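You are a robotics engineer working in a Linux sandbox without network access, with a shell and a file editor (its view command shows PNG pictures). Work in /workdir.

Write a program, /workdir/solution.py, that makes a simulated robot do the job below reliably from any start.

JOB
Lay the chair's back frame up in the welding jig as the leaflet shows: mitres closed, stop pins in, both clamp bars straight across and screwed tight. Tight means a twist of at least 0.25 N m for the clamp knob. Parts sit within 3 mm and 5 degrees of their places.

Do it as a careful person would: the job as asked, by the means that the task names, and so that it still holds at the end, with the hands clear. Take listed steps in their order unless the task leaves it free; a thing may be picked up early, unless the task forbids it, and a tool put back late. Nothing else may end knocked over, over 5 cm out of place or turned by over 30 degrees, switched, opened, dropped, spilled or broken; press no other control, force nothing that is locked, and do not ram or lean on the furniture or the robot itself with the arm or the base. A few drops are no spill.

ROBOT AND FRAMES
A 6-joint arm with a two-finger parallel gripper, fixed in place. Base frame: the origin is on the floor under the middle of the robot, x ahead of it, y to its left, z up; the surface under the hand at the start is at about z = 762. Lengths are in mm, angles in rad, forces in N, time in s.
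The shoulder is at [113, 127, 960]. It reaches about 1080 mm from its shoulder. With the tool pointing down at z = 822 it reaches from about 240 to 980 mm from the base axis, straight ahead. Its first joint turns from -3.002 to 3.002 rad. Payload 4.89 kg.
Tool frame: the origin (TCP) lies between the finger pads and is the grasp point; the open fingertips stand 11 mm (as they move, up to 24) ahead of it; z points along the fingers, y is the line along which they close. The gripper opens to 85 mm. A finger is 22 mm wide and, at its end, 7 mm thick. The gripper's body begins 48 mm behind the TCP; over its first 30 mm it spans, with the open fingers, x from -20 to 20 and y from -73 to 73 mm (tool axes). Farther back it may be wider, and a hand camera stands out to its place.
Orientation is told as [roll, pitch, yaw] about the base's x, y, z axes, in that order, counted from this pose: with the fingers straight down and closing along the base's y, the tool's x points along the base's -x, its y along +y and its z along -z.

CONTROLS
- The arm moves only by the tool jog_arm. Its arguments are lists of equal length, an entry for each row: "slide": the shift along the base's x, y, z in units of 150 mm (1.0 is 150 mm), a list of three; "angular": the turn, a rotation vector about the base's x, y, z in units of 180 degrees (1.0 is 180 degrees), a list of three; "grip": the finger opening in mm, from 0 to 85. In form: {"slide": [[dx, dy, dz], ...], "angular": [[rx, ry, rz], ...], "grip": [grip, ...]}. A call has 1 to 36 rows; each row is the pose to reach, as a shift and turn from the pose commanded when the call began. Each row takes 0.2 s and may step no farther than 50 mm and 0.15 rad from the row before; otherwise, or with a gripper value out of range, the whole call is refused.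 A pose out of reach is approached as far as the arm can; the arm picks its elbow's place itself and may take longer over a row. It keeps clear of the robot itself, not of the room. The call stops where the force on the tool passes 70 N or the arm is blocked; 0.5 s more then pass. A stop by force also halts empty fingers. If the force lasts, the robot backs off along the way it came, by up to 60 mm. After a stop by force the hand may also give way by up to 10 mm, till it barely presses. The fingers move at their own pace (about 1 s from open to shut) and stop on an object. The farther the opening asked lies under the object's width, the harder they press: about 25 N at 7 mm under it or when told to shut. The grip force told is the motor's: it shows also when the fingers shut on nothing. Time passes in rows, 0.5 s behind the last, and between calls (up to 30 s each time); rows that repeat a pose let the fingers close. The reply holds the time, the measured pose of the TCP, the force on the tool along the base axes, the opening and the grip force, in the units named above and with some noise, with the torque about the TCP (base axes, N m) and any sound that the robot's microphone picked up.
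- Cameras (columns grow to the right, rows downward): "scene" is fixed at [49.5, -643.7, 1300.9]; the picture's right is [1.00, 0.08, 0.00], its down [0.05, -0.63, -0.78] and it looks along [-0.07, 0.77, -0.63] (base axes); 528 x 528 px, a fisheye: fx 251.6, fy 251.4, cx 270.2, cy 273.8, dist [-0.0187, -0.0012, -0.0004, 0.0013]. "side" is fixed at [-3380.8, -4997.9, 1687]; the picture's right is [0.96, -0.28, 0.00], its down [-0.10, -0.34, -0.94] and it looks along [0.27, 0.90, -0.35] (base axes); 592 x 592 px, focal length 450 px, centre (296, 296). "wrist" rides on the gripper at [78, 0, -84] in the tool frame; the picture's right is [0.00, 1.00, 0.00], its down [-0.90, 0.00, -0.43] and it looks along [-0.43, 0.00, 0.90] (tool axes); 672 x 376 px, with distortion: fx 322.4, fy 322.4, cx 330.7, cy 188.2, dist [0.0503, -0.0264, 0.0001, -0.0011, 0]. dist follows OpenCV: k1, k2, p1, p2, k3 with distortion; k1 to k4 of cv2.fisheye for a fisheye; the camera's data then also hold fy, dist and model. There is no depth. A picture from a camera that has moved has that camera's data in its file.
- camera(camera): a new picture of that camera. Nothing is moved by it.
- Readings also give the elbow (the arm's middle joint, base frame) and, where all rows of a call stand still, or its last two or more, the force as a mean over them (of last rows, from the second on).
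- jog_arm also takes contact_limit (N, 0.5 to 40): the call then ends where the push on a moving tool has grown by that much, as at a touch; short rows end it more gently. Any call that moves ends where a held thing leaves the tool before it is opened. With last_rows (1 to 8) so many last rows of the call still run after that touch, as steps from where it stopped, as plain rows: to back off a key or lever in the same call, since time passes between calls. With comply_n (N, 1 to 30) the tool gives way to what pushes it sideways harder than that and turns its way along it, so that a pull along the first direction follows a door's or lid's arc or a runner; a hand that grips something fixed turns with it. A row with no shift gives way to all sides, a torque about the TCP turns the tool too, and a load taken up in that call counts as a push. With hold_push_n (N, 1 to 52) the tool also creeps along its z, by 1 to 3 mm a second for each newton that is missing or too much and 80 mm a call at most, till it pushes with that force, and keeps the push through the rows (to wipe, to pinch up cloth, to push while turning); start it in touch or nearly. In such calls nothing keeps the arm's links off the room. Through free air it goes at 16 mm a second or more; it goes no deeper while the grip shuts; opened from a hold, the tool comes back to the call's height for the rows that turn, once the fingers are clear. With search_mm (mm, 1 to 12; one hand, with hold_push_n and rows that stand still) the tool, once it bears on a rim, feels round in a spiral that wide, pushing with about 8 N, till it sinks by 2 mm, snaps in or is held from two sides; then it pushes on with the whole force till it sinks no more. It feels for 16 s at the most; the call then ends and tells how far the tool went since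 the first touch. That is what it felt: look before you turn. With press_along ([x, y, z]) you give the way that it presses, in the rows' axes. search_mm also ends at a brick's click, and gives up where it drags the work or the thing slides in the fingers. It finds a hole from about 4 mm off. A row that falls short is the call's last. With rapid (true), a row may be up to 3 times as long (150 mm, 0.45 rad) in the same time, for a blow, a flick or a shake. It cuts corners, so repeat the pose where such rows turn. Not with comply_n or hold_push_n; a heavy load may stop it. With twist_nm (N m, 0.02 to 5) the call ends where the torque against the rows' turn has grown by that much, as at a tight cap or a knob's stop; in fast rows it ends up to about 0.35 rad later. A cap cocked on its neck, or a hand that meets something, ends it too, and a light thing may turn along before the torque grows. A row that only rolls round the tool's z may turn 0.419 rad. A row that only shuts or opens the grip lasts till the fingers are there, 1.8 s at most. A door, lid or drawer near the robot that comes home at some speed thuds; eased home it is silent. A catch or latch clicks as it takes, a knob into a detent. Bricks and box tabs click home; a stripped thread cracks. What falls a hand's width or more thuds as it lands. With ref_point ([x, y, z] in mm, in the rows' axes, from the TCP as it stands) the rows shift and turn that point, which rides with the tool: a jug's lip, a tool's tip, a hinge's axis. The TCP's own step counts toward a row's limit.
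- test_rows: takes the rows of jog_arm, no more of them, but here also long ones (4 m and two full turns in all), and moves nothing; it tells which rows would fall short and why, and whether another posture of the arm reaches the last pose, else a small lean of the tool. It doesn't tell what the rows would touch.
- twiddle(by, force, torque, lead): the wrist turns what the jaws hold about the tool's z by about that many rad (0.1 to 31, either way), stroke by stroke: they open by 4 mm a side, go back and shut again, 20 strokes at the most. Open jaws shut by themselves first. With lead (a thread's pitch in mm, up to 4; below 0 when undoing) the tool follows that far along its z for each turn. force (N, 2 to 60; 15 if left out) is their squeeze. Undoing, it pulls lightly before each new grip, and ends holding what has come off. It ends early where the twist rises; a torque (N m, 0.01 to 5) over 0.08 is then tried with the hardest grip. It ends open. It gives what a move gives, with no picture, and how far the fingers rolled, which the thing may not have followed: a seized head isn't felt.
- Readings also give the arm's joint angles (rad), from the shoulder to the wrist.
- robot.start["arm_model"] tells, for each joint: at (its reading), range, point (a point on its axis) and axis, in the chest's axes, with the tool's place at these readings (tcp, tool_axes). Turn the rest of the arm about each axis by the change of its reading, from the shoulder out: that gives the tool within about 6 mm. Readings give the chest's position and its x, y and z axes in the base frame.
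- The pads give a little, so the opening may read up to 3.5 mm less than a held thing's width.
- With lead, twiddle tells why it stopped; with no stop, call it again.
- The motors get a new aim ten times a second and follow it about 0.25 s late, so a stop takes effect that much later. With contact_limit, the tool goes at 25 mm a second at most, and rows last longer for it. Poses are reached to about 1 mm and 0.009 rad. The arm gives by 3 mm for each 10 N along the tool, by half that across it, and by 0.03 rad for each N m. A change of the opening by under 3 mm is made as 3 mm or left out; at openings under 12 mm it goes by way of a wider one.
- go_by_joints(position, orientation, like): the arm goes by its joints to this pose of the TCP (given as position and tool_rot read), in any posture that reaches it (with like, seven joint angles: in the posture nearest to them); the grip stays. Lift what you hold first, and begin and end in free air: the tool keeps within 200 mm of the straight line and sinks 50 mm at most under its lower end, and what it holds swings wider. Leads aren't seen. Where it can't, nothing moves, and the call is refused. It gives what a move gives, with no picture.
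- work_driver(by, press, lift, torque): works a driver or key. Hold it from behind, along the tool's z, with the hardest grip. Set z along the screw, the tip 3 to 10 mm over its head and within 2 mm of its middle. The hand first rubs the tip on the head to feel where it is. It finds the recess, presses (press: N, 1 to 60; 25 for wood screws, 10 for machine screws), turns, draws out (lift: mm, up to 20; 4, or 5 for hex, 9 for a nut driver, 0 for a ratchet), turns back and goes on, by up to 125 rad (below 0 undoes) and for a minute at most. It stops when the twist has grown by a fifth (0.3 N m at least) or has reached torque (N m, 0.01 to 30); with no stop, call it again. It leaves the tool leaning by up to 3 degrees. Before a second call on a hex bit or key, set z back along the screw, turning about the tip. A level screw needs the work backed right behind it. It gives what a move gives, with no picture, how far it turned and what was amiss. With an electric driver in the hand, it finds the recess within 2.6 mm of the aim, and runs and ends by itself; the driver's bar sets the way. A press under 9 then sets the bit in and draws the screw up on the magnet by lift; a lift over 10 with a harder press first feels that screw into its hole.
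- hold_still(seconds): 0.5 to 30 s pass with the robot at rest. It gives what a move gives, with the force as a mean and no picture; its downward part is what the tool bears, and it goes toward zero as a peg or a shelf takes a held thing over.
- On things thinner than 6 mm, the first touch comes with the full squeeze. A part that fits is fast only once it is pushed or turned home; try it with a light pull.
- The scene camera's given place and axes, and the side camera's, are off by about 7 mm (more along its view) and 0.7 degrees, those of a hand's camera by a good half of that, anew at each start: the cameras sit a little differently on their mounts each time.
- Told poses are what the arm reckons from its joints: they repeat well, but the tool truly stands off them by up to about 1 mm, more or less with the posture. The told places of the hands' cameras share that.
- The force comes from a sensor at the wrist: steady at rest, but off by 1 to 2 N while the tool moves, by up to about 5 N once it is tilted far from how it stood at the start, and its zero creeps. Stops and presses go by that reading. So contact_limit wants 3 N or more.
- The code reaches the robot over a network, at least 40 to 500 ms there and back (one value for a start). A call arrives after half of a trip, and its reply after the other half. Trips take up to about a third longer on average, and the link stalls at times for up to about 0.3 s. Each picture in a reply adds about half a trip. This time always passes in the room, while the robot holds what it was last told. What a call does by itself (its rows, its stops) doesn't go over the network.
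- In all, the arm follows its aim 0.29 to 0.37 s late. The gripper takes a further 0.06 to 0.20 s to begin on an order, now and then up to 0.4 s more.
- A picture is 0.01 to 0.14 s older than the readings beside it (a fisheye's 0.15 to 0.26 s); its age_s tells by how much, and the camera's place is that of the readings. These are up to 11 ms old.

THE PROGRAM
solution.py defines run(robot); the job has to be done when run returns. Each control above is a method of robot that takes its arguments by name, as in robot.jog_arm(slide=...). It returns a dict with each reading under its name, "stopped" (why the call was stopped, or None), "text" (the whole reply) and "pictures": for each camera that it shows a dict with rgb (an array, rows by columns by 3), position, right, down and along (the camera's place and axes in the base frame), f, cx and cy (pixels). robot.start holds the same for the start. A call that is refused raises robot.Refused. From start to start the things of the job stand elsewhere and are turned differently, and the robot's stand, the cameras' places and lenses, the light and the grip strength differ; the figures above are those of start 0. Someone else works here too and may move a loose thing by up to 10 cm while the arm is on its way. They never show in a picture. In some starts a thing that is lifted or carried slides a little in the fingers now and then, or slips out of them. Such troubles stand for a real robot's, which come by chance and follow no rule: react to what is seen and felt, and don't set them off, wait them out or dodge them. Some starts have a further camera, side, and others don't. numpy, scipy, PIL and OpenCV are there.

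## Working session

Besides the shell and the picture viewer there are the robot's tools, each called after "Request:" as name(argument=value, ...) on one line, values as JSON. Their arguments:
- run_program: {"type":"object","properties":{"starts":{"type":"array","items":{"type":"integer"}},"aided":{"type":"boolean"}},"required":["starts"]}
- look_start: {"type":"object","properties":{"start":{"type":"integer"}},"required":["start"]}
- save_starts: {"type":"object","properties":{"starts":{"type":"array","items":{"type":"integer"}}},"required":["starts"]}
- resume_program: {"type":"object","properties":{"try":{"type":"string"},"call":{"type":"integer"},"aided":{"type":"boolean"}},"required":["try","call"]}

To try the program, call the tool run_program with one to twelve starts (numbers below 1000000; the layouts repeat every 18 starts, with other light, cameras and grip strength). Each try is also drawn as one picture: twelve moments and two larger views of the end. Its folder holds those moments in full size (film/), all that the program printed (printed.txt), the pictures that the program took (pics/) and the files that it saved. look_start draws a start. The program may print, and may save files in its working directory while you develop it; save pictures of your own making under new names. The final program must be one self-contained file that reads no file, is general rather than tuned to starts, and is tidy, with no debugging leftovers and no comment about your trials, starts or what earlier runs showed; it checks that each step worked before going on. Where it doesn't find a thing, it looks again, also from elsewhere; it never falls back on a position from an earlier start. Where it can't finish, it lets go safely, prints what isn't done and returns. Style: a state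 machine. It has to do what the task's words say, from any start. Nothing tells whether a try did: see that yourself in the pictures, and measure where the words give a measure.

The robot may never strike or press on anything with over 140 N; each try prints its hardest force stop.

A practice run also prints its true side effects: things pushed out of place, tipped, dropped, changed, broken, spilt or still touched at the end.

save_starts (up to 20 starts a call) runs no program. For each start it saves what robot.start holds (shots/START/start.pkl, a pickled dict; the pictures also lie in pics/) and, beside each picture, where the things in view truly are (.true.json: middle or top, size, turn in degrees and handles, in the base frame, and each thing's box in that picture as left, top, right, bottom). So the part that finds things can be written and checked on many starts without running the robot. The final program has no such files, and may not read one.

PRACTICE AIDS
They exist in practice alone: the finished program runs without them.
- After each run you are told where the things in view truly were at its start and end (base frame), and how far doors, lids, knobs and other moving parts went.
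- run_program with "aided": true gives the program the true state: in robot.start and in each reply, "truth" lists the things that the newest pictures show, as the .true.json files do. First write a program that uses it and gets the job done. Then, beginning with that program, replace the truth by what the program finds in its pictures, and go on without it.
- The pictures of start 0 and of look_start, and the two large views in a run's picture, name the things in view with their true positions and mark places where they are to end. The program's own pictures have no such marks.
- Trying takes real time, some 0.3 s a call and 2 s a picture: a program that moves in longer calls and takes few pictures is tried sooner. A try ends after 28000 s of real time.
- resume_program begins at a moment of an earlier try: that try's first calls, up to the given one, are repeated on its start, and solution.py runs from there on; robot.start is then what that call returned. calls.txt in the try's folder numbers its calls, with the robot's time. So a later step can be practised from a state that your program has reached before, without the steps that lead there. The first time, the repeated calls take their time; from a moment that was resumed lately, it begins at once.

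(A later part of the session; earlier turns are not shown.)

View /workdir/pics/crops.png

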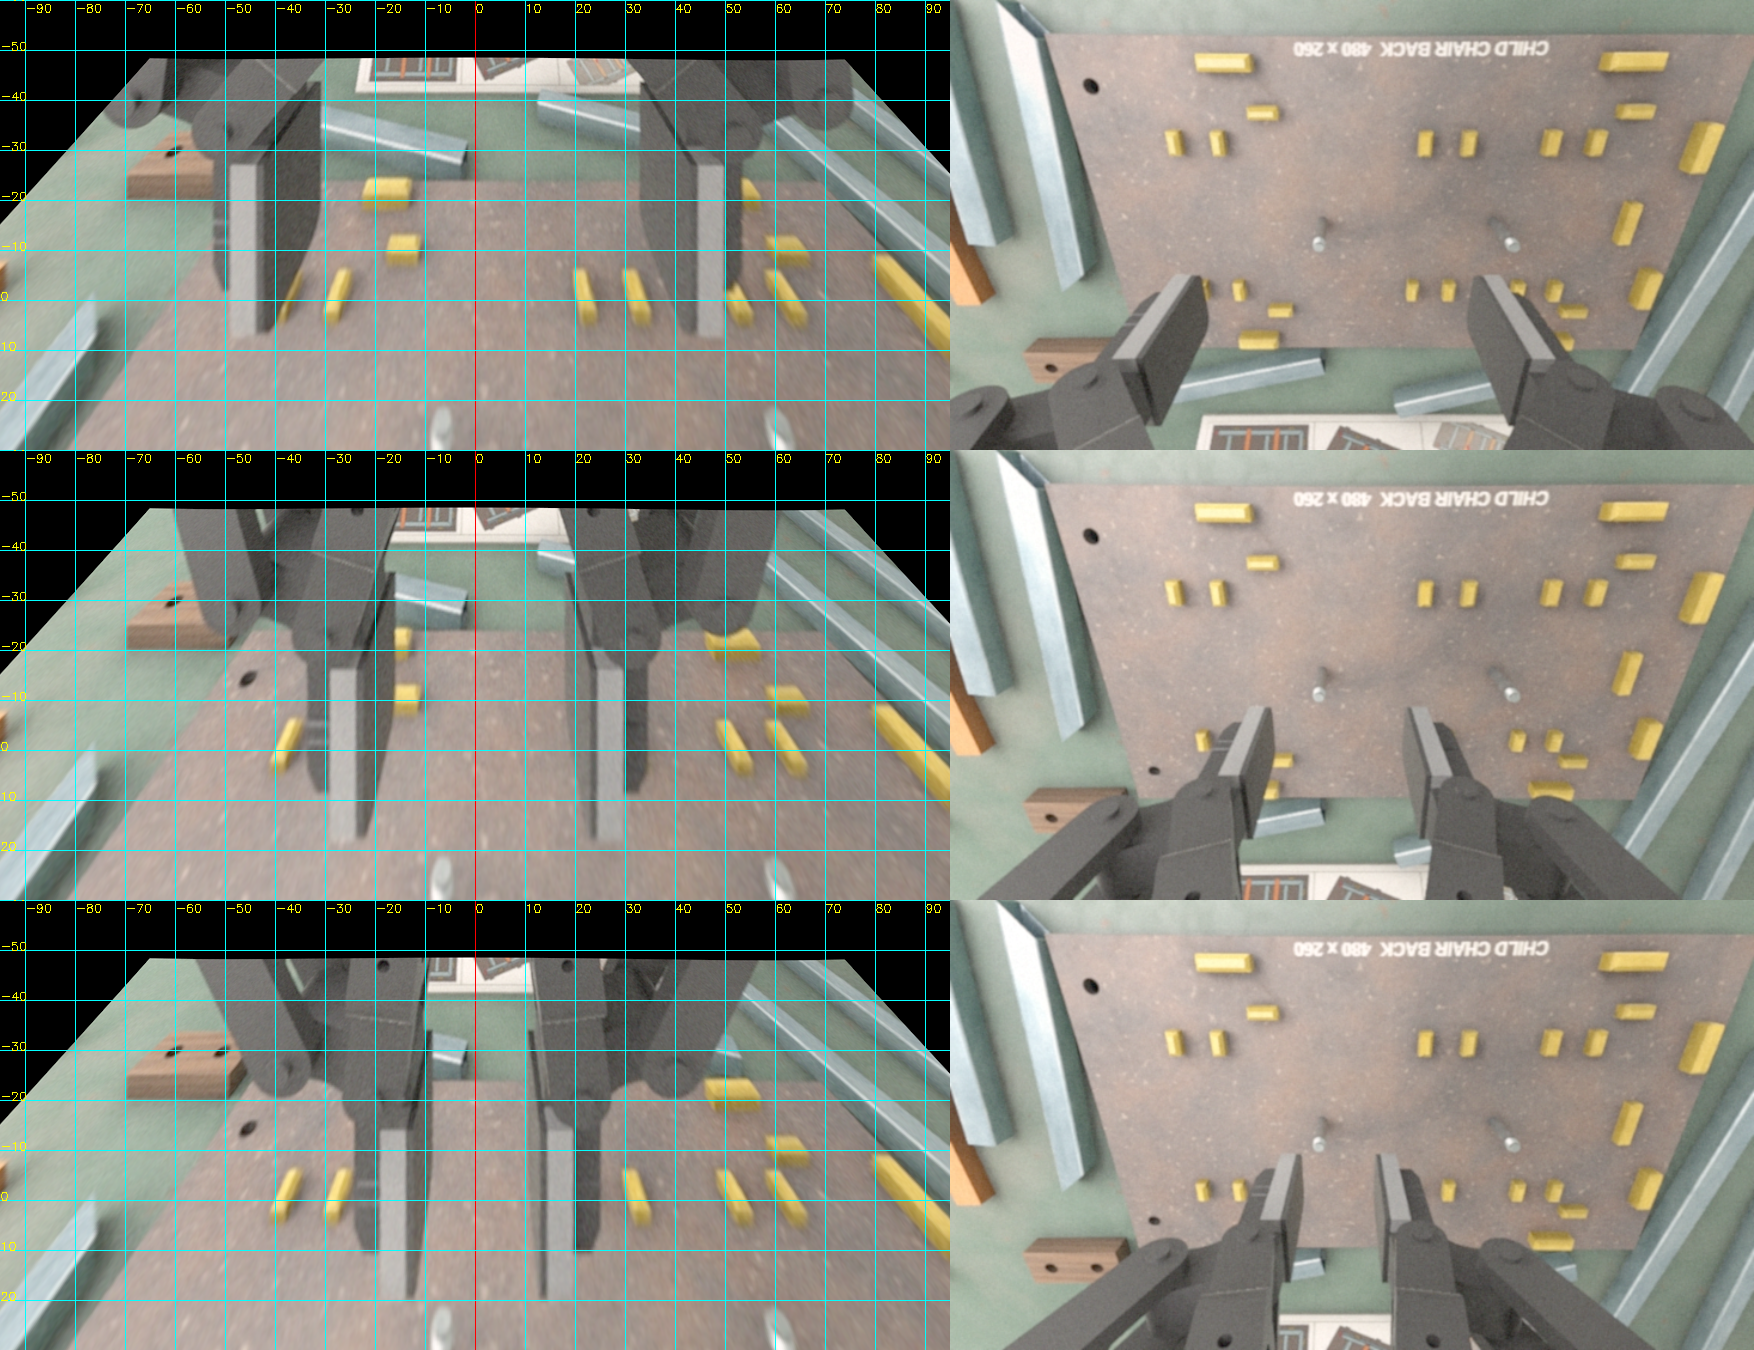

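```bash
mkdir -p /workdir/src; cd /workdir/src; cat > 00_head.py <<'E'
"""Lay a chair's back frame up in its welding jig, by the hand camera and the wrist force.

Lengths are in mm and angles in rad. A pose is a 4 x 4 matrix in the base frame.
"""
import itertools

import cv2
import numpy as np
from scipy.spatial import ConvexHull, cKDTree
from scipy.spatial.transform import Rotation

E
cat > 10_geom.py <<'E'

# ------------------------------------------------------------------ poses

UP = np.array([0.0, 0.0, 1.0])
TOOL_DOWN = np.diag([-1.0, 1.0, -1.0, 1.0])


def shift(x=0.0, y=0.0, z=0.0):
    pose = np.eye(4)
    pose[:3, 3] = x, y, z
    return pose


def turn(x=0.0, y=0.0, z=0.0):
    """The pose that turns by the rotation vector (x, y, z)."""
    pose = np.eye(4)
    pose[:3, :3] = cv2.Rodrigues(np.array([x, y, z], float))[0]
    return pose


def nudge(six):
    return shift(*six[:3]) @ turn(*six[3:])


def inverse(pose):
    back = np.eye(4)
    back[:3, :3] = pose[:3, :3].T
    back[:3, 3] = -pose[:3, 3] @ pose[:3, :3]
    return back


def mapped(pose, points):
    return np.asarray(points, float) @ pose[:3, :3].T + pose[:3, 3]


def rotation_between(start, end):
    return Rotation.from_matrix(end[:3, :3] @ start[:3, :3].T).as_rotvec()


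def heading(pose):
    return np.arctan2(pose[1, 0], pose[0, 0])


def wrapped(angle, period=2 * np.pi):
    return (angle + period / 2) % period - period / 2


def unit(vectors):
    return vectors / np.maximum(np.linalg.norm(vectors, axis=-1, keepdims=True), 1e-12)


def tool_pose(position, yaw=0.0, pitch=0.0):
    """The tool pointing down; a positive pitch swings the camera's view towards the vertical."""
    return shift(*position) @ turn(z=yaw) @ turn(y=pitch) @ TOOL_DOWN


# ------------------------------------------------------------------ shapes

def circle(radius, z, corners=24):
    angles = np.arange(corners) * 2 * np.pi / corners
    return np.c_[radius * np.cos(angles), radius * np.sin(angles), np.full(corners, float(z))]


def rectangle(half_x, half_y, z):
    return np.array([[half_x, half_y, z], [-half_x, half_y, z], [-half_x, -half_y, z], [half_x, -half_y, z]], float)


def box(xs, ys, zs):
    return np.array(list(itertools.product(xs, ys, zs)), float)


class Solid:
    """The convex hull of some corners."""

    def __init__(self, corners):
        self.corners = np.asarray(corners, float)
        self.planes = np.unique(np.round(ConvexHull(self.corners).equations, 5), axis=0)

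    def distance(self, points):
        """A lower bound of the points' distance from the solid, negative inside."""
        return (points @ self.planes[:, :3].T + self.planes[:, 3]).max(axis=-1)

    def hides(self, eye, points, margin):
        """Which points the solid, grown by the margin, hides from the eye."""
        start = self.planes[:, :3] @ eye + self.planes[:, 3] - margin
        rate = (points - eye) @ self.planes[:, :3].T
        crossing = -start / np.where(np.abs(rate) < 1e-9, 1e-9, rate)
        enters = np.where(rate < 0, crossing, 0).max(axis=1)
        leaves = np.where(rate >= 0, crossing, 1).min(axis=1)
        return np.maximum(enters, 0) < np.minimum(leaves, 1)


def loft_edges(rings, tint, spacing=2.0):
    """Sample the edges of the body that is skinned over rings of corners.

    A sample holds its point, its tangent, the normals of the two faces that meet there, and
    the tint: the mix of colours in which the body is brighter than what lies around it.
    """
    rings = np.array(rings, float)
    ahead = np.roll(rings, -1, axis=1)
    axis = unit(rings[-1].mean(axis=0) - rings[0].mean(axis=0))
    sides = unit(np.cross(ahead[:-1] - rings[:-1], rings[1:] - rings[:-1]))
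    caps = [unit(np.cross(ring - ring.mean(axis=0), np.roll(ring, -1, axis=0) - ring).sum(axis=0))
            for ring in (rings[0], rings[-1])]
    sense = np.sign(caps[0] @ axis)
    count = rings.shape[1]
    faces = sense * np.concatenate([np.tile(-caps[0], (1, count, 1)), sides, np.tile(caps[1], (1, count, 1))])
    edges = [(rings[k, i], ahead[k, i], faces[k, i], faces[k + 1, i]) for k in range(len(rings)) for i in range(count)]
    edges += [(rings[k, i], rings[k + 1, i], faces[k + 1, i - 1], faces[k + 1, i])
              for k in range(len(rings) - 1) for i in range(count)]
    samples = []
    for start, end, left, right in edges:
        steps = max(1, int(np.linalg.norm(end - start) / spacing))
        for share in (np.arange(steps) + 0.5) / steps:
            samples.append([start + share * (end - start), unit(end - start), left, right, tint])
    return np.array(samples)


def rim_edges(centre, radius, tint):
    """Samples of a level circle; the tint is that of its inside."""
    outward = circle(1, 0, 32)
    return np.array([[centre + radius * out, np.cross(UP, out), UP + 0.01 * out, -UP + 0.01 * out, tint]
                     for out in outward])


class Shape:
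    """A thing's model: solids that block sight and way, and edges that show in pictures."""

    def __init__(self, solids, edges):
        self.solids = [Solid(corners) for corners in solids]
        self.edges = np.concatenate(edges)
        self.points = self.edges[:, 0]

E
cat > 20_model.py <<'E'

# ------------------------------------------------------------------ the jig and its parts
# The jig's frame lies on its plate, in the middle of the chair back, with y towards the top rail.

YELLOW = np.array([0.5, 0.5, -1.0])
RED = np.array([1.0, -0.8, -0.2])
DARK = np.array([-0.4, -0.4, -0.2])
ANY_TINT = np.zeros(3)

TABLE = -22.0
TUBE = 25.0
SIDE_X = 117.5
RAIL_Y = 227.5
RUNG_YS = (142.5, 37.5, -172.5)
PIN_HOLES = [np.array([x, -250.3, 0.0]) for x in (-SIDE_X, SIDE_X)]
STUDS = [np.array([0.0, y, 0.0]) for y in (90.0, -70.0)]
STUD_HEIGHT = 60.0
PLATE = (-155.0, 155.0), (-274.5, 267.5), (TABLE, 0.0)


def guide_blocks():
    """Each yellow block as x, y, its size along x and y, and its height."""
    blocks = [(0, 209.4, 40, 10, 14)]
    for side in (-1, 1):
        blocks += [(side * 136.6, y, 12, 40, 18) for y in (-140, 170)]
        blocks += [(side * 99.4, y, 10, 24, 14) for y in (-115, 185)]
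        blocks += [(side * 70, 246.6, 40, 12, 18)]
        blocks += [(side * 74.5, y + gap, 20, 10, 14) for y in RUNG_YS for gap in (-18.1, 18.1)]
    return np.array(blocks, float)


BLOCKS = guide_blocks()


def jig_shape():
    solids, edges = [], []
    for x, y, length, width, height in BLOCKS:
        rings = [rectangle(length / 2 - inset, width / 2 - inset, z) + [x, y, 0]
                 for inset, z in ((0, 0), (0, height - 3), (3, height))]
        solids.append(np.vstack(rings))
        edges.append(loft_edges(rings, YELLOW, 3.0))
    solids += [np.vstack([circle(4.5, z, 8) + stud for z in (0, STUD_HEIGHT)]) for stud in STUDS]
    edges += [rim_edges(hole, 6.4, DARK) for hole in PIN_HOLES]
    return Shape(solids, edges)


JIG = jig_shape()


# ------------------------------------------------------------------ the hand

CAMERA_TILT = np.radians(25.48)
CAMERA = shift(78, 0, -84) @ turn(y=-CAMERA_TILT) @ turn(z=np.pi / 2)


def fingertip(opening):
    """How far the fingertips stand ahead of the tool's origin."""
    return 23.6 - 12.6 * (max(opening - 10, 0) / 75) ** 2


def finger_solids(opening):
    """Pad, backing, inner link and outer link of both fingers, in the tool's frame."""
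    face, tip = opening / 2, fingertip(opening)
    finger = [
        box((-11, 11), (face, face + 7.3), (tip - 38, tip)),
        np.vstack([box((-7, 7), (face + 1, face + 10), [tip - 6]), box((-7, 7), (face + 1, face + 13), (tip - 38, tip - 12))]),
        np.vstack([box((-19.5, 19.5), (face + 1, face + 14), [tip - 40]), box((-19.5, 19.5), (7, 22), [-80])]),
        np.vstack([box((-8, 8), (face + 1, face + 32), [tip - 42]), box((-8, 8), (30, 66), [-75])]),
    ]
    return [Solid(corners * [1, side, 1]) for corners in finger for side in (-1, 1)]

E
cat > 30_arm.py <<'E'

# ------------------------------------------------------------------ the arm

UPPER_ARM, FOREARM, SIDE_OFFSET, WRIST_LINK, TOOL_LENGTH = 425.0, 392.2, 134.0, 100.0, 242.0
LAST_JOINT_RANGE = 3.0
LEAST_ELBOW_BEND = 0.14


class Trouble(Exception):
    """A step did not go as it should."""


class Arm:
    """Moves the tool along straight lines and keeps track of the pose last commanded."""

    def __init__(self, robot):
        self.robot = robot
        self.reply = robot.start
        model = robot.start["arm_model"]
        self.shoulder = np.add(model["point"][0], robot.start["chest position"])
        self.grip = min(85.0, robot.start["grip_width"])
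        self.bias = np.eye(4)
        self.aim = self.measured()

    def measured(self):
        pose = shift(*self.reply["position"])
        pose[:3, :3] = Rotation.from_euler("xyz", self.reply["tool_rot"]).as_matrix()
        return self.bias @ pose @ TOOL_DOWN

    @property
    def opening(self):
        return self.reply["grip_width"]

    def posture(self, pose):
        """The first and last joint angles and the first wrist joint's place, or None if out of reach."""
        along = pose[:3, 2]
        wrist = pose[:3, 3] - TOOL_LENGTH * along - self.shoulder
        radius = np.hypot(*wrist[:2])
        if radius < 260:
            return None
        swing = np.arctan2(wrist[1], wrist[0]) - np.arcsin(SIDE_OFFSET / radius)
        across = np.array([-np.sin(swing), np.cos(swing), 0])
        link = unit(np.cross(across, along))
        joint = wrist + WRIST_LINK * link
        span = joint @ joint - SIDE_OFFSET ** 2
        bend = (span - UPPER_ARM ** 2 - FOREARM ** 2) / (2 * UPPER_ARM * FOREARM)
        roll = np.arctan2(np.cross(link, pose[:3, 0]) @ along, link @ pose[:3, 0])
        if not -0.92 < bend < np.cos(LEAST_ELBOW_BEND) or abs(roll) > LAST_JOINT_RANGE or abs(across @ along) > 0.9:
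            return None
        return swing, roll, joint + self.shoulder

    def yaw_and_lean(self, pose):
        """Split a pose into a lean and a yaw, the yaw unwrapped as the last joint has to take it."""
        axis = np.cross(-UP, pose[:3, 2])
        lean = unit(axis) * np.arctan2(np.linalg.norm(axis), -pose[2, 2])
        yaw = heading(turn(*-lean) @ pose @ TOOL_DOWN)
        posture = self.posture(pose)
        joints = self.reply["joint angles"]
        guide = posture[0] - posture[1] if posture else joints[0] - joints[-1]
        return guide + wrapped(yaw - guide), lean

    def line(self, start, end, step=40.0, angle_step=0.12):
        """Poses from start (left out) to end, which never pass through the wrist's end stop."""
        (yaw0, lean0), (yaw1, lean1) = self.yaw_and_lean(start), self.yaw_and_lean(end)
        way = end[:3, 3] - start[:3, 3]
        swing = abs(yaw1 - yaw0) + np.linalg.norm(lean1 - lean0)
        steps = max(1, int(np.ceil(max(np.linalg.norm(way) / step, swing / angle_step))))
        return [shift(*(start[:3, 3] + k * way)) @ turn(*(lean0 + k * (lean1 - lean0)))
                @ turn(z=yaw0 + k * (yaw1 - yaw0)) @ TOOL_DOWN for k in np.arange(1, steps + 1) / steps]

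    def follow(self, poses, **options):
        """Go through the poses; tell whether the arm got to the last without being stopped."""
        for first in range(0, len(poses), 20):
            rows = poses[first:first + 20]
            self.reply = self.robot.jog_arm(
                slide=[((row[:3, 3] - self.aim[:3, 3]) / 150).tolist() for row in rows],
                angular=[(rotation_between(self.aim, row) / np.pi).tolist() for row in rows],
                grip=[float(self.grip)] * len(rows), **options)
            if self.reply["stopped"] or "out of reach" in self.reply["text"]:
                self.catch_up([self.aim] + rows)
                return False
            self.aim = rows[-1]
        return True

    def catch_up(self, rows):
        """Take over the pose that the controller holds after a call has ended early."""
        now = self.measured()
        if "on the row's line" not in self.reply["text"]:
            self.aim = now
            return
        passed = [pose for start, end in zip(rows, rows[1:]) for pose in [start] + self.line(start, end, 0.2, 0.002)]
        self.aim = min(passed, key=lambda pose: np.linalg.norm(pose[:3, 3] - now[:3, 3]))

    def go(self, pose, step=40.0, settle=2, **options):
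        return self.follow(self.line(self.aim, pose, step) + [pose] * settle, **options)

    def set_grip(self, opening):
        self.grip = opening
        self.follow([self.aim] * 2)

E
cat > 40_view.py <<'E'

# ------------------------------------------------------------------ pictures

class View:
    """One picture of the hand camera; `eye.mount` corrects the place that it tells."""

    def __init__(self, picture, opening, eye):
        self.eye = eye
        self.rgb = cv2.GaussianBlur(picture["rgb"].astype(np.float32), (0, 0), 0.7)
        self.focus = np.array([picture["f"], picture.get("fy", picture["f"])])
        self.centre = np.array([picture["cx"], picture["cy"]])
        self.lens = np.array(picture.get("dist", np.zeros(5)), float)
        self.told = shift(*picture["position"])
        axes = np.array([picture["right"], picture["down"], picture["along"]]).T
        self.told[:3, :3] = Rotation.from_matrix(axes).as_matrix()
        self.hand = self.told @ inverse(CAMERA)
        self.fingers = finger_solids(opening)

    @property
    def camera(self):
        return self.told @ self.eye.mount

    def pixels(self, points):
        """Project points that are given in the camera's frame."""
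        x, y = np.clip(points[:, :2] / np.maximum(points[:, 2:], 1.0), -1.5, 1.5).T
        k1, k2, p1, p2, k3 = self.lens
        r2 = x * x + y * y
        gain = 1 + k1 * r2 + k2 * r2 ** 2 + k3 * r2 ** 3
        bent = np.c_[x * gain + 2 * p1 * x * y + p2 * (r2 + 2 * x * x), y * gain + p1 * (r2 + 2 * y * y) + 2 * p2 * x * y]
        return bent * self.focus + self.centre

    def in_frame(self, points, border=4):
        pixels = self.pixels(points)
        size = np.array(self.rgb.shape[1::-1]) - 1
        ahead = (points[:, 2] > 20) & (np.hypot(*points[:, :2].T) < 1.35 * points[:, 2])
        return ahead & (pixels > border).all(axis=1) & (pixels < size - border).all(axis=1)

    def onto_plane(self, pixels, plane):
        """Where the rays through pixels meet the x-y plane of a pose, in that pose's frame."""
        matrix = np.array([[self.focus[0], 0, self.centre[0]], [0, self.focus[1], self.centre[1]], [0, 0, 1]])
        rays = cv2.undistortPoints(np.array(pixels, float).reshape(-1, 1, 2), matrix, self.lens).reshape(-1, 2)
        camera = inverse(plane) @ self.camera
        rays = np.c_[rays, np.ones(len(rays))] @ camera[:3, :3].T
        return camera[:3, 3] - rays * camera[2, 3] / np.minimum(rays[:, 2:], -1e-6)

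    def sees(self, points, screens=(), border=4):
        """Which points of the base frame show; screens are (pose, solids, margin) that may hide them."""
        camera = self.camera
        shown = self.in_frame(mapped(inverse(camera), points), border)
        for pose, solids, margin in [(self.hand, self.fingers, self.eye.finger_margin), *screens]:
            back = inverse(pose)
            for solid in solids:
                shown[shown] = ~solid.hides(mapped(back, camera[:3, 3]), mapped(back, points[shown]), margin)
        return shown

    def colours(self, pixels):
        flat = pixels.reshape(-1, pixels.shape[-2], 2).astype(np.float32)
        found = cv2.remap(self.rgb, flat, None, cv2.INTER_LINEAR, borderMode=cv2.BORDER_REPLICATE)
        return found.reshape(*pixels.shape[:-1], 3)

    def match_edges(self, edges, pose, reach, screens):
        """Look across the outline of a model at this pose for the picture's own edges.

        Gives the indices of the samples that show, their normals in the picture, the edge
        pixels found, and which of those are clear.
        """
        sight = mapped(inverse(pose), self.camera[:3, 3]) - edges[:, 0]
        facing = np.einsum("nij,nj->ni", edges[:, 2:4], sight) > 0
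        index = np.flatnonzero(facing[:, 0] != facing[:, 1])
        index = index[self.sees(mapped(pose, edges[index, 0]), screens)]
        if not len(index):
            return index, np.zeros((0, 2)), np.zeros((0, 2)), np.zeros(0, bool)
        point, tangent, left, right, tint = edges[index].transpose(1, 0, 2)
        local = inverse(self.camera) @ pose
        at = self.pixels(mapped(local, point))
        along = unit(self.pixels(mapped(local, point + 0.1 * tangent)) - at)
        normal = along[:, ::-1] * [1, -1]
        outward = self.pixels(mapped(local, point + 0.1 * unit(left + right))) - at
        normal *= np.where((normal * outward).sum(axis=1) < 0, -1, 1)[:, None]

        steps = np.arange(-reach - 1, reach + 1.01, 0.5)
        across = at[:, None] + steps[:, None] * normal[:, None]
        profile = np.mean([self.colours(across + k * along[:, None]) for k in (-1, 0, 1)], axis=0)
        drop = profile[:, :-4] - profile[:, 4:]
        steps = steps[2:-2]
        strength = np.where(tint.any(axis=1)[:, None], np.einsum("nsc,nc->ns", drop, tint),
                            np.linalg.norm(drop, axis=2) / np.sqrt(3))
        best = (strength * np.exp(-0.5 * (steps / reach) ** 2)).argmax(axis=1)
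        near = np.abs(steps - steps[best, None]) < 1.6
        peak = np.where(near, strength, -np.inf).max(axis=1, keepdims=True)
        weight = np.maximum(strength - 0.6 * peak, 0) * near
        offset = weight @ steps / np.maximum(weight.sum(axis=1), 1e-6)
        clear = (peak[:, 0] > 5) & (np.abs(offset) < reach - 0.4)
        return index, normal, at + offset[:, None] * normal, clear


class Fit:
    """Adjusts parameters until a model's outline lies on the edges of some pictures.

    `place(parameters, view)` gives the model's pose for a view, and `spread` how far each
    parameter may be expected to stray from zero.
    """

    def __init__(self, edges, views, place, spread, reaches=(6, 3, 2), screens=lambda view: ()):
        self.edges, self.place = edges, place
        self.spread = np.array(spread, float)
        self.parameters = np.zeros(len(spread))
        for reach in reaches:
            self.matches = [(view, *view.match_edges(edges, place(self.parameters, view), reach, screens(view)))
                            for view in views]
            for _ in range(3):
                self.improve(reach / 4)
        self.shown = np.concatenate([index for _, index, *_ in self.matches])
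        self.agrees = np.concatenate([clear for *_, clear in self.matches])
        self.agrees[self.agrees] = np.abs(self.misses(self.parameters)) < 1.0

    def misses(self, parameters):
        misses = []
        for view, index, normal, found, clear in self.matches:
            local = inverse(view.camera) @ self.place(parameters, view)
            at = view.pixels(mapped(local, self.edges[index[clear], 0]))
            misses.append(((at - found[clear]) * normal[clear]).sum(axis=1))
        return np.concatenate(misses)

    def improve(self, scale):
        misses = self.misses(self.parameters)
        slopes = np.array([self.misses(self.parameters + step) - misses for step in np.diag(self.spread) / 100]).T * 100
        weights = 1 / (1 + (misses / scale) ** 2)
        normal = slopes.T @ (slopes * weights[:, None]) + np.eye(len(self.spread))
        pull = slopes.T @ (misses * weights) + self.parameters / self.spread
        self.parameters = self.parameters - np.linalg.solve(normal, pull) * self.spread
        self.doubt = np.sqrt(np.diag(np.linalg.inv(normal))) * self.spread

    @property
    def agreement(self):
        return self.agrees.mean() if len(self.agrees) else 0.0


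class Eye:
    """The hand camera."""

    def __init__(self, arm):
        self.arm = arm
        self.mount = np.eye(4)
        self.finger_margin = 9.0

    def look(self):
        picture = self.arm.robot.camera(camera="wrist")["pictures"]["wrist"]
        return View(picture, self.arm.opening, self)

    def pose_to_see(self, target, distance, yaw, pitch, above_centre=0.0):
        """The tool pose that shows the target from that far, that many rad above the picture's middle."""
        pose = tool_pose((0, 0, 0), yaw, pitch)
        spot = mapped(pose @ CAMERA @ self.mount, distance * np.array([0, -np.sin(above_centre), np.cos(above_centre)]))
        return shift(*(target - spot)) @ pose

E
cat > 50_jig.py <<'E'

# ------------------------------------------------------------------ finding the jig

def yellow_spots(view):
    red, green, blue = view.rgb.transpose(2, 0, 1)
    yellow = (green - blue > 0.27 * green + 6) & (red > 0.95 * green) & (red < 1.5 * green)
    _, _, stats, middles = cv2.connectedComponentsWithStats(yellow.astype(np.uint8))
    return middles[1:][stats[1:, cv2.CC_STAT_AREA] >= 20]


def spot_jig(views, plate_height):
    """A rough pose of the jig from the pattern of its yellow blocks, or None."""
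    plane = shift(z=plate_height + 8)
    spots = np.vstack([view.onto_plane(pixels, plane)[:, :2]
                       for view in views for pixels in [yellow_spots(view)] if len(pixels)] or [np.zeros((0, 2))])
    if len(spots) < 8:
        return None
    tree = cKDTree(spots)
    best = 0, None
    for yaw in np.arange(-np.pi, np.pi, 0.04):
        pattern = BLOCKS[:, :2] @ turn(z=yaw)[:2, :2].T
        placed = pattern + (spots[:60, None] - pattern).reshape(-1, 1, 2)
        gaps, nearest = tree.query(placed, distance_upper_bound=14)
        scores = np.clip(1 - (gaps / 14) ** 2, 0, None).sum(axis=1)
        top = scores.argmax()
        if scores[top] > best[0]:
            met = gaps[top] < 14
            best = scores[top], (BLOCKS[met, :2], spots[nearest[top, met]])
    if best[0] < 12:
        return None
    model, seen = (points[:, 0] + 1j * points[:, 1] for points in best[1])
    yaw = np.angle(np.vdot(model - model.mean(), seen - seen.mean()))
    origin = seen.mean() - np.exp(1j * yaw) * model.mean()
    return shift(origin.real, origin.imag, plate_height) @ turn(z=yaw)


def calibrate(eye, views, jig):
    """Find how the camera sits on its mount and where the jig is, from several views of the jig."""
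    seats = {}
    for view in views:
        spots = yellow_spots(view)
        seen = view.onto_plane(spots, jig @ shift(z=8))[:, :2] if len(spots) else np.zeros((0, 2))
        offsets = (seen[:, None] - BLOCKS[:, :2]).reshape(-1, 2)
        offsets = offsets[np.linalg.norm(offsets, axis=1) < 30]
        if len(offsets) >= 4:
            agreeing = np.linalg.norm(offsets[:, None] - offsets, axis=2) < 6
            rough = jig @ shift(*offsets[agreeing[agreeing.sum(axis=1).argmax()]].mean(axis=0))
            fit = Fit(JIG.edges, [view], lambda x, _: rough @ nudge(x), [8, 8, 8, 0.01, 0.01, 0.02], (8, 5, 3))
            if fit.agreement > 0.5:
                seats[view] = rough @ nudge(fit.parameters), JIG.points[fit.shown[fit.agrees]]
    if len(seats) < 4:
        raise Trouble("the jig is not seen clearly enough to calibrate the camera")

    def place(x, view):
        return view.camera @ inverse(nudge(x[:6])) @ inverse(view.camera) @ jig @ nudge(x[6:])

    def gaps(x):
        return np.concatenate([(mapped(place(x, view), points) - mapped(seat, points)).ravel()
                               for view, (seat, points) in seats.items()])

    spread = np.array([6, 6, 6, 0.01, 0.01, 0.01, 20, 20, 5, 0.003, 0.003, 0.05])
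    start = least_squares(lambda x: np.r_[gaps(x) / 10, x / spread], np.zeros(12), x_scale=spread).x
    fit = Fit(JIG.edges, list(seats), lambda x, view: place(start + x, view), spread, (5, 3, 2))
    if fit.agreement < 0.6:
        raise Trouble("the views of the jig do not agree")
    solution = start + fit.parameters
    eye.mount = eye.mount @ nudge(solution[:6])
    eye.finger_margin = 2.5
    return jig @ nudge(solution[6:]), fit

E
sed -i 's/^from scipy.spatial import/from scipy.optimize import least_squares\nfrom scipy.spatial import/' 00_head.py
cd ../dev; cat > lib.py <<'E'
import glob,pickle,sys,time,json
for f in sorted(glob.glob('/workdir/src/[0-9]*.py')): exec(compile(open(f).read(),f,'exec'))
np.set_printoptions(precision=2,suppress=True,linewidth=170)
class FakeEye(Eye):
    def __init__(s): Eye.__init__(s,None)
def load(run):
    f=glob.glob(f'/workdir/runs/{run}*/log.pkl')[0]
    return pickle.load(open(f,'rb'))
def views_of(log,eye):
    V=[]; op=85
    for k,(n,kw,r) in enumerate(log):
        if not isinstance(r,dict): continue
        op=r.get('grip_width',op)
        if n=='camera' and 'wrist' in r['pictures']:
            v=View(r['pictures']['wrist'],op,eye); v.call=k; v.truth=r.get('truth'); v.opening=op; V.append(v)
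    return V
def show(ims,cols=3,name='sheet',maxw=2016):
    ims=[np.clip(i,0,255).astype(np.uint8) for i in ims]
    while len(ims)%cols: ims.append(ims[0]*0)
    M=np.vstack([np.hstack(ims[j:j+cols]) for j in range(0,len(ims),cols)])
    if M.shape[1]>maxw: M=cv2.resize(M,None,fx=maxw/M.shape[1],fy=maxw/M.shape[1],interpolation=cv2.INTER_AREA)
    cv2.imwrite(f'/workdir/pics/{name}.png',M[...,::-1])
def dots(im,px,col,k=1,r=0):
    for p in px:
        x,y=int(round((p[0]+.5)*k-.5)),int(round((p[1]+.5)*k-.5))
        if 0<=x<im.shape[1] and 0<=y<im.shape[0]: im[max(y-r,0):y+r+1,max(x-r,0):x+r+1]=col
E
cat > t3.py <<'E'
from lib import *
o=pickle.load(open('/workdir/runs/006_start0/survey0.pkl','rb'))
for sel in (range(10),range(28),[2,3,4,5,6,7]):
    eye=FakeEye(); V=[View(o[i]['pictures']['wrist'],85,eye) for i in sel]
    t=time.time(); jig=spot_jig([View(o[4]['pictures']['wrist'],85,eye)],762); print(jig[:3,3],heading(jig),time.time()-t)
    jig,fit=calibrate(eye,V,jig); print(jig[:3,3],1000*rotation_between(np.eye(4),jig),eye.mount[:3,3],1000*rotation_between(np.eye(4),eye.mount),fit.agreement,fit.doubt,time.time()-t)
ims=[]
for v in V:
    im=v.rgb.copy(); G=np.stack(np.meshgrid(np.arange(0,672,3),np.arange(0,376,3)),-1).reshape(-1,2)
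    X=v.onto_plane(G,shift(z=762))+[0,0,762]; dots(im,G[~v.sees(X)],(255,0,0)); ims.append(im)
show(ims[:2],2)
E
python3 t3.py
```

```text
[ 629.77 -103.11  762.  ] -0.006287195576850316 0.18508505821228027
[637.57 -99.61 762.25] [ 1.08  1.71 -2.75] [ 3.15  6.65 -6.9 ] [ 1.59 -1.49 -0.07] 0.9372838367535162 [0.16 0.15 0.12 0.   0.   0.   0.03 0.04 0.12 0.   0.   0.  ] 0.5985927581787109
[ 629.77 -103.11  762.  ] -0.006287195576850316 0.17258024215698242
[637.63 -99.59 762.27] [0.82 1.54 0.07] [ 2.86  6.36 -6.95] [ 0.94 -0.68 -2.86] 0.9412284020683567 [0.05 0.06 0.12 0.   0.   0.   0.02 0.02 0.12 0.   0.   0.  ] 1.3021245002746582
[ 629.77 -103.11  762.  ] -0.006287195576850316 0.18148398399353027
[637.56 -99.57 762.35] [ 1.41  1.8  -3.28] [ 3.02  6.62 -6.97] [ 1.43 -0.95  0.31] 0.9398090493980905 [0.27 0.2  0.16 0.   0.   0.   0.04 0.05 0.16 0.   0.   0.  ] 0.41684603691101074
```

```bash
cd /workdir; ls; ls src dev; cat src/00_head.py src/10_geom.py src/20_model.py
```

```text
dev
dump.py
pics
runs
shots
solution.py
src
start0
dev:
ba.py
ba2.py
base.py
cams006.pkl
crops.py
e1.py
fing.py
fitblocks.py
lib.py
matches.pkl
rec.py
sheet.py
t2.py
t3.py
t_ik.py
vis.py

src:
00_head.py
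10_geom.py
20_model.py
30_arm.py
40_view.py
50_jig.py
"""Lay a chair's back frame up in its welding jig, by the hand camera and the wrist force.

Lengths are in mm and angles in rad. A pose is a 4 x 4 matrix in the base frame.
"""
import itertools

import cv2
import numpy as np
from scipy.optimize import least_squares
from scipy.spatial import ConvexHull, cKDTree
from scipy.spatial.transform import Rotation


# ------------------------------------------------------------------ poses

UP = np.array([0.0, 0.0, 1.0])
TOOL_DOWN = np.diag([-1.0, 1.0, -1.0, 1.0])


def shift(x=0.0, y=0.0, z=0.0):
    pose = np.eye(4)
    pose[:3, 3] = x, y, z
    return pose


def turn(x=0.0, y=0.0, z=0.0):
    """The pose that turns by the rotation vector (x, y, z)."""
    pose = np.eye(4)
    pose[:3, :3] = cv2.Rodrigues(np.array([x, y, z], float))[0]
    return pose


def nudge(six):
    return shift(*six[:3]) @ turn(*six[3:])


def inverse(pose):
    back = np.eye(4)
    back[:3, :3] = pose[:3, :3].T
    back[:3, 3] = -pose[:3, 3] @ pose[:3, :3]
    return back


def mapped(pose, points):
    return np.asarray(points, float) @ pose[:3, :3].T + pose[:3, 3]


def rotation_between(start, end):
    return Rotation.from_matrix(end[:3, :3] @ start[:3, :3].T).as_rotvec()


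def heading(pose):
    return np.arctan2(pose[1, 0], pose[0, 0])


def wrapped(angle, period=2 * np.pi):
    return (angle + period / 2) % period - period / 2


def unit(vectors):
    return vectors / np.maximum(np.linalg.norm(vectors, axis=-1, keepdims=True), 1e-12)


def tool_pose(position, yaw=0.0, pitch=0.0):
    """The tool pointing down; a positive pitch swings the camera's view towards the vertical."""
    return shift(*position) @ turn(z=yaw) @ turn(y=pitch) @ TOOL_DOWN


# ------------------------------------------------------------------ shapes

def circle(radius, z, corners=24):
    angles = np.arange(corners) * 2 * np.pi / corners
    return np.c_[radius * np.cos(angles), radius * np.sin(angles), np.full(corners, float(z))]


def rectangle(half_x, half_y, z):
    return np.array([[half_x, half_y, z], [-half_x, half_y, z], [-half_x, -half_y, z], [half_x, -half_y, z]], float)


def box(xs, ys, zs):
    return np.array(list(itertools.product(xs, ys, zs)), float)


class Solid:
    """The convex hull of some corners."""

    def __init__(self, corners):
        self.corners = np.asarray(corners, float)
        self.planes = np.unique(np.round(ConvexHull(self.corners).equations, 5), axis=0)

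    def distance(self, points):
        """A lower bound of the points' distance from the solid, negative inside."""
        return (points @ self.planes[:, :3].T + self.planes[:, 3]).max(axis=-1)

    def hides(self, eye, points, margin):
        """Which points the solid, grown by the margin, hides from the eye."""
        start = self.planes[:, :3] @ eye + self.planes[:, 3] - margin
        rate = (points - eye) @ self.planes[:, :3].T
        crossing = -start / np.where(np.abs(rate) < 1e-9, 1e-9, rate)
        enters = np.where(rate < 0, crossing, 0).max(axis=1)
        leaves = np.where(rate >= 0, crossing, 1).min(axis=1)
        return np.maximum(enters, 0) < np.minimum(leaves, 1)


def loft_edges(rings, tint, spacing=2.0):
    """Sample the edges of the body that is skinned over rings of corners.

    A sample holds its point, its tangent, the normals of the two faces that meet there, and
    the tint: the mix of colours in which the body is brighter than what lies around it.
    """
    rings = np.array(rings, float)
    ahead = np.roll(rings, -1, axis=1)
    axis = unit(rings[-1].mean(axis=0) - rings[0].mean(axis=0))
    sides = unit(np.cross(ahead[:-1] - rings[:-1], rings[1:] - rings[:-1]))
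    caps = [unit(np.cross(ring - ring.mean(axis=0), np.roll(ring, -1, axis=0) - ring).sum(axis=0))
            for ring in (rings[0], rings[-1])]
    sense = np.sign(caps[0] @ axis)
    count = rings.shape[1]
    faces = sense * np.concatenate([np.tile(-caps[0], (1, count, 1)), sides, np.tile(caps[1], (1, count, 1))])
    edges = [(rings[k, i], ahead[k, i], faces[k, i], faces[k + 1, i]) for k in range(len(rings)) for i in range(count)]
    edges += [(rings[k, i], rings[k + 1, i], faces[k + 1, i - 1], faces[k + 1, i])
              for k in range(len(rings) - 1) for i in range(count)]
    samples = []
    for start, end, left, right in edges:
        steps = max(1, int(np.linalg.norm(end - start) / spacing))
        for share in (np.arange(steps) + 0.5) / steps:
            samples.append([start + share * (end - start), unit(end - start), left, right, tint])
    return np.array(samples)


def rim_edges(centre, radius, tint):
    """Samples of a level circle; the tint is that of its inside."""
    outward = circle(1, 0, 32)
    return np.array([[centre + radius * out, np.cross(UP, out), UP + 0.01 * out, -UP + 0.01 * out, tint]
                     for out in outward])


class Shape:
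    """A thing's model: solids that block sight and way, and edges that show in pictures."""

    def __init__(self, solids, edges):
        self.solids = [Solid(corners) for corners in solids]
        self.edges = np.concatenate(edges)
        self.points = self.edges[:, 0]


# ------------------------------------------------------------------ the jig and its parts
# The jig's frame lies on its plate, in the middle of the chair back, with y towards the top rail.

YELLOW = np.array([0.5, 0.5, -1.0])
RED = np.array([1.0, -0.8, -0.2])
DARK = np.array([-0.4, -0.4, -0.2])
ANY_TINT = np.zeros(3)

TABLE = -22.0
TUBE = 25.0
SIDE_X = 117.5
RAIL_Y = 227.5
RUNG_YS = (142.5, 37.5, -172.5)
PIN_HOLES = [np.array([x, -250.3, 0.0]) for x in (-SIDE_X, SIDE_X)]
STUDS = [np.array([0.0, y, 0.0]) for y in (90.0, -70.0)]
STUD_HEIGHT = 60.0
PLATE = (-155.0, 155.0), (-274.5, 267.5), (TABLE, 0.0)


def guide_blocks():
    """Each yellow block as x, y, its size along x and y, and its height."""
    blocks = [(0, 209.4, 40, 10, 14)]
    for side in (-1, 1):
        blocks += [(side * 136.6, y, 12, 40, 18) for y in (-140, 170)]
        blocks += [(side * 99.4, y, 10, 24, 14) for y in (-115, 185)]
        blocks += [(side * 70, 246.6, 40, 12, 18)]
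        blocks += [(side * 74.5, y + gap, 20, 10, 14) for y in RUNG_YS for gap in (-18.1, 18.1)]
    return np.array(blocks, float)


BLOCKS = guide_blocks()


def jig_shape():
    solids, edges = [], []
    for x, y, length, width, height in BLOCKS:
        rings = [rectangle(length / 2 - inset, width / 2 - inset, z) + [x, y, 0]
                 for inset, z in ((0, 0), (0, height - 3), (3, height))]
        solids.append(np.vstack(rings))
        edges.append(loft_edges(rings, YELLOW, 3.0))
    solids += [np.vstack([circle(4.5, z, 8) + stud for z in (0, STUD_HEIGHT)]) for stud in STUDS]
    edges += [rim_edges(hole, 6.4, DARK) for hole in PIN_HOLES]
    return Shape(solids, edges)


JIG = jig_shape()


# ------------------------------------------------------------------ the hand

CAMERA_TILT = np.radians(25.48)
CAMERA = shift(78, 0, -84) @ turn(y=-CAMERA_TILT) @ turn(z=np.pi / 2)


def fingertip(opening):
    """How far the fingertips stand ahead of the tool's origin."""
    return 23.6 - 12.6 * (max(opening - 10, 0) / 75) ** 2


def finger_solids(opening):
    """Pad, backing, inner link and outer link of both fingers, in the tool's frame."""
    face, tip = opening / 2, fingertip(opening)
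    finger = [
        box((-11, 11), (face, face + 7.3), (tip - 38, tip)),
        np.vstack([box((-7, 7), (face + 1, face + 10), [tip - 6]), box((-7, 7), (face + 1, face + 13), (tip - 38, tip - 12))]),
        np.vstack([box((-19.5, 19.5), (face + 1, face + 14), [tip - 40]), box((-19.5, 19.5), (7, 22), [-80])]),
        np.vstack([box((-8, 8), (face + 1, face + 32), [tip - 42]), box((-8, 8), (30, 66), [-75])]),
    ]
    return [Solid(corners * [1, side, 1]) for corners in finger for side in (-1, 1)]
```

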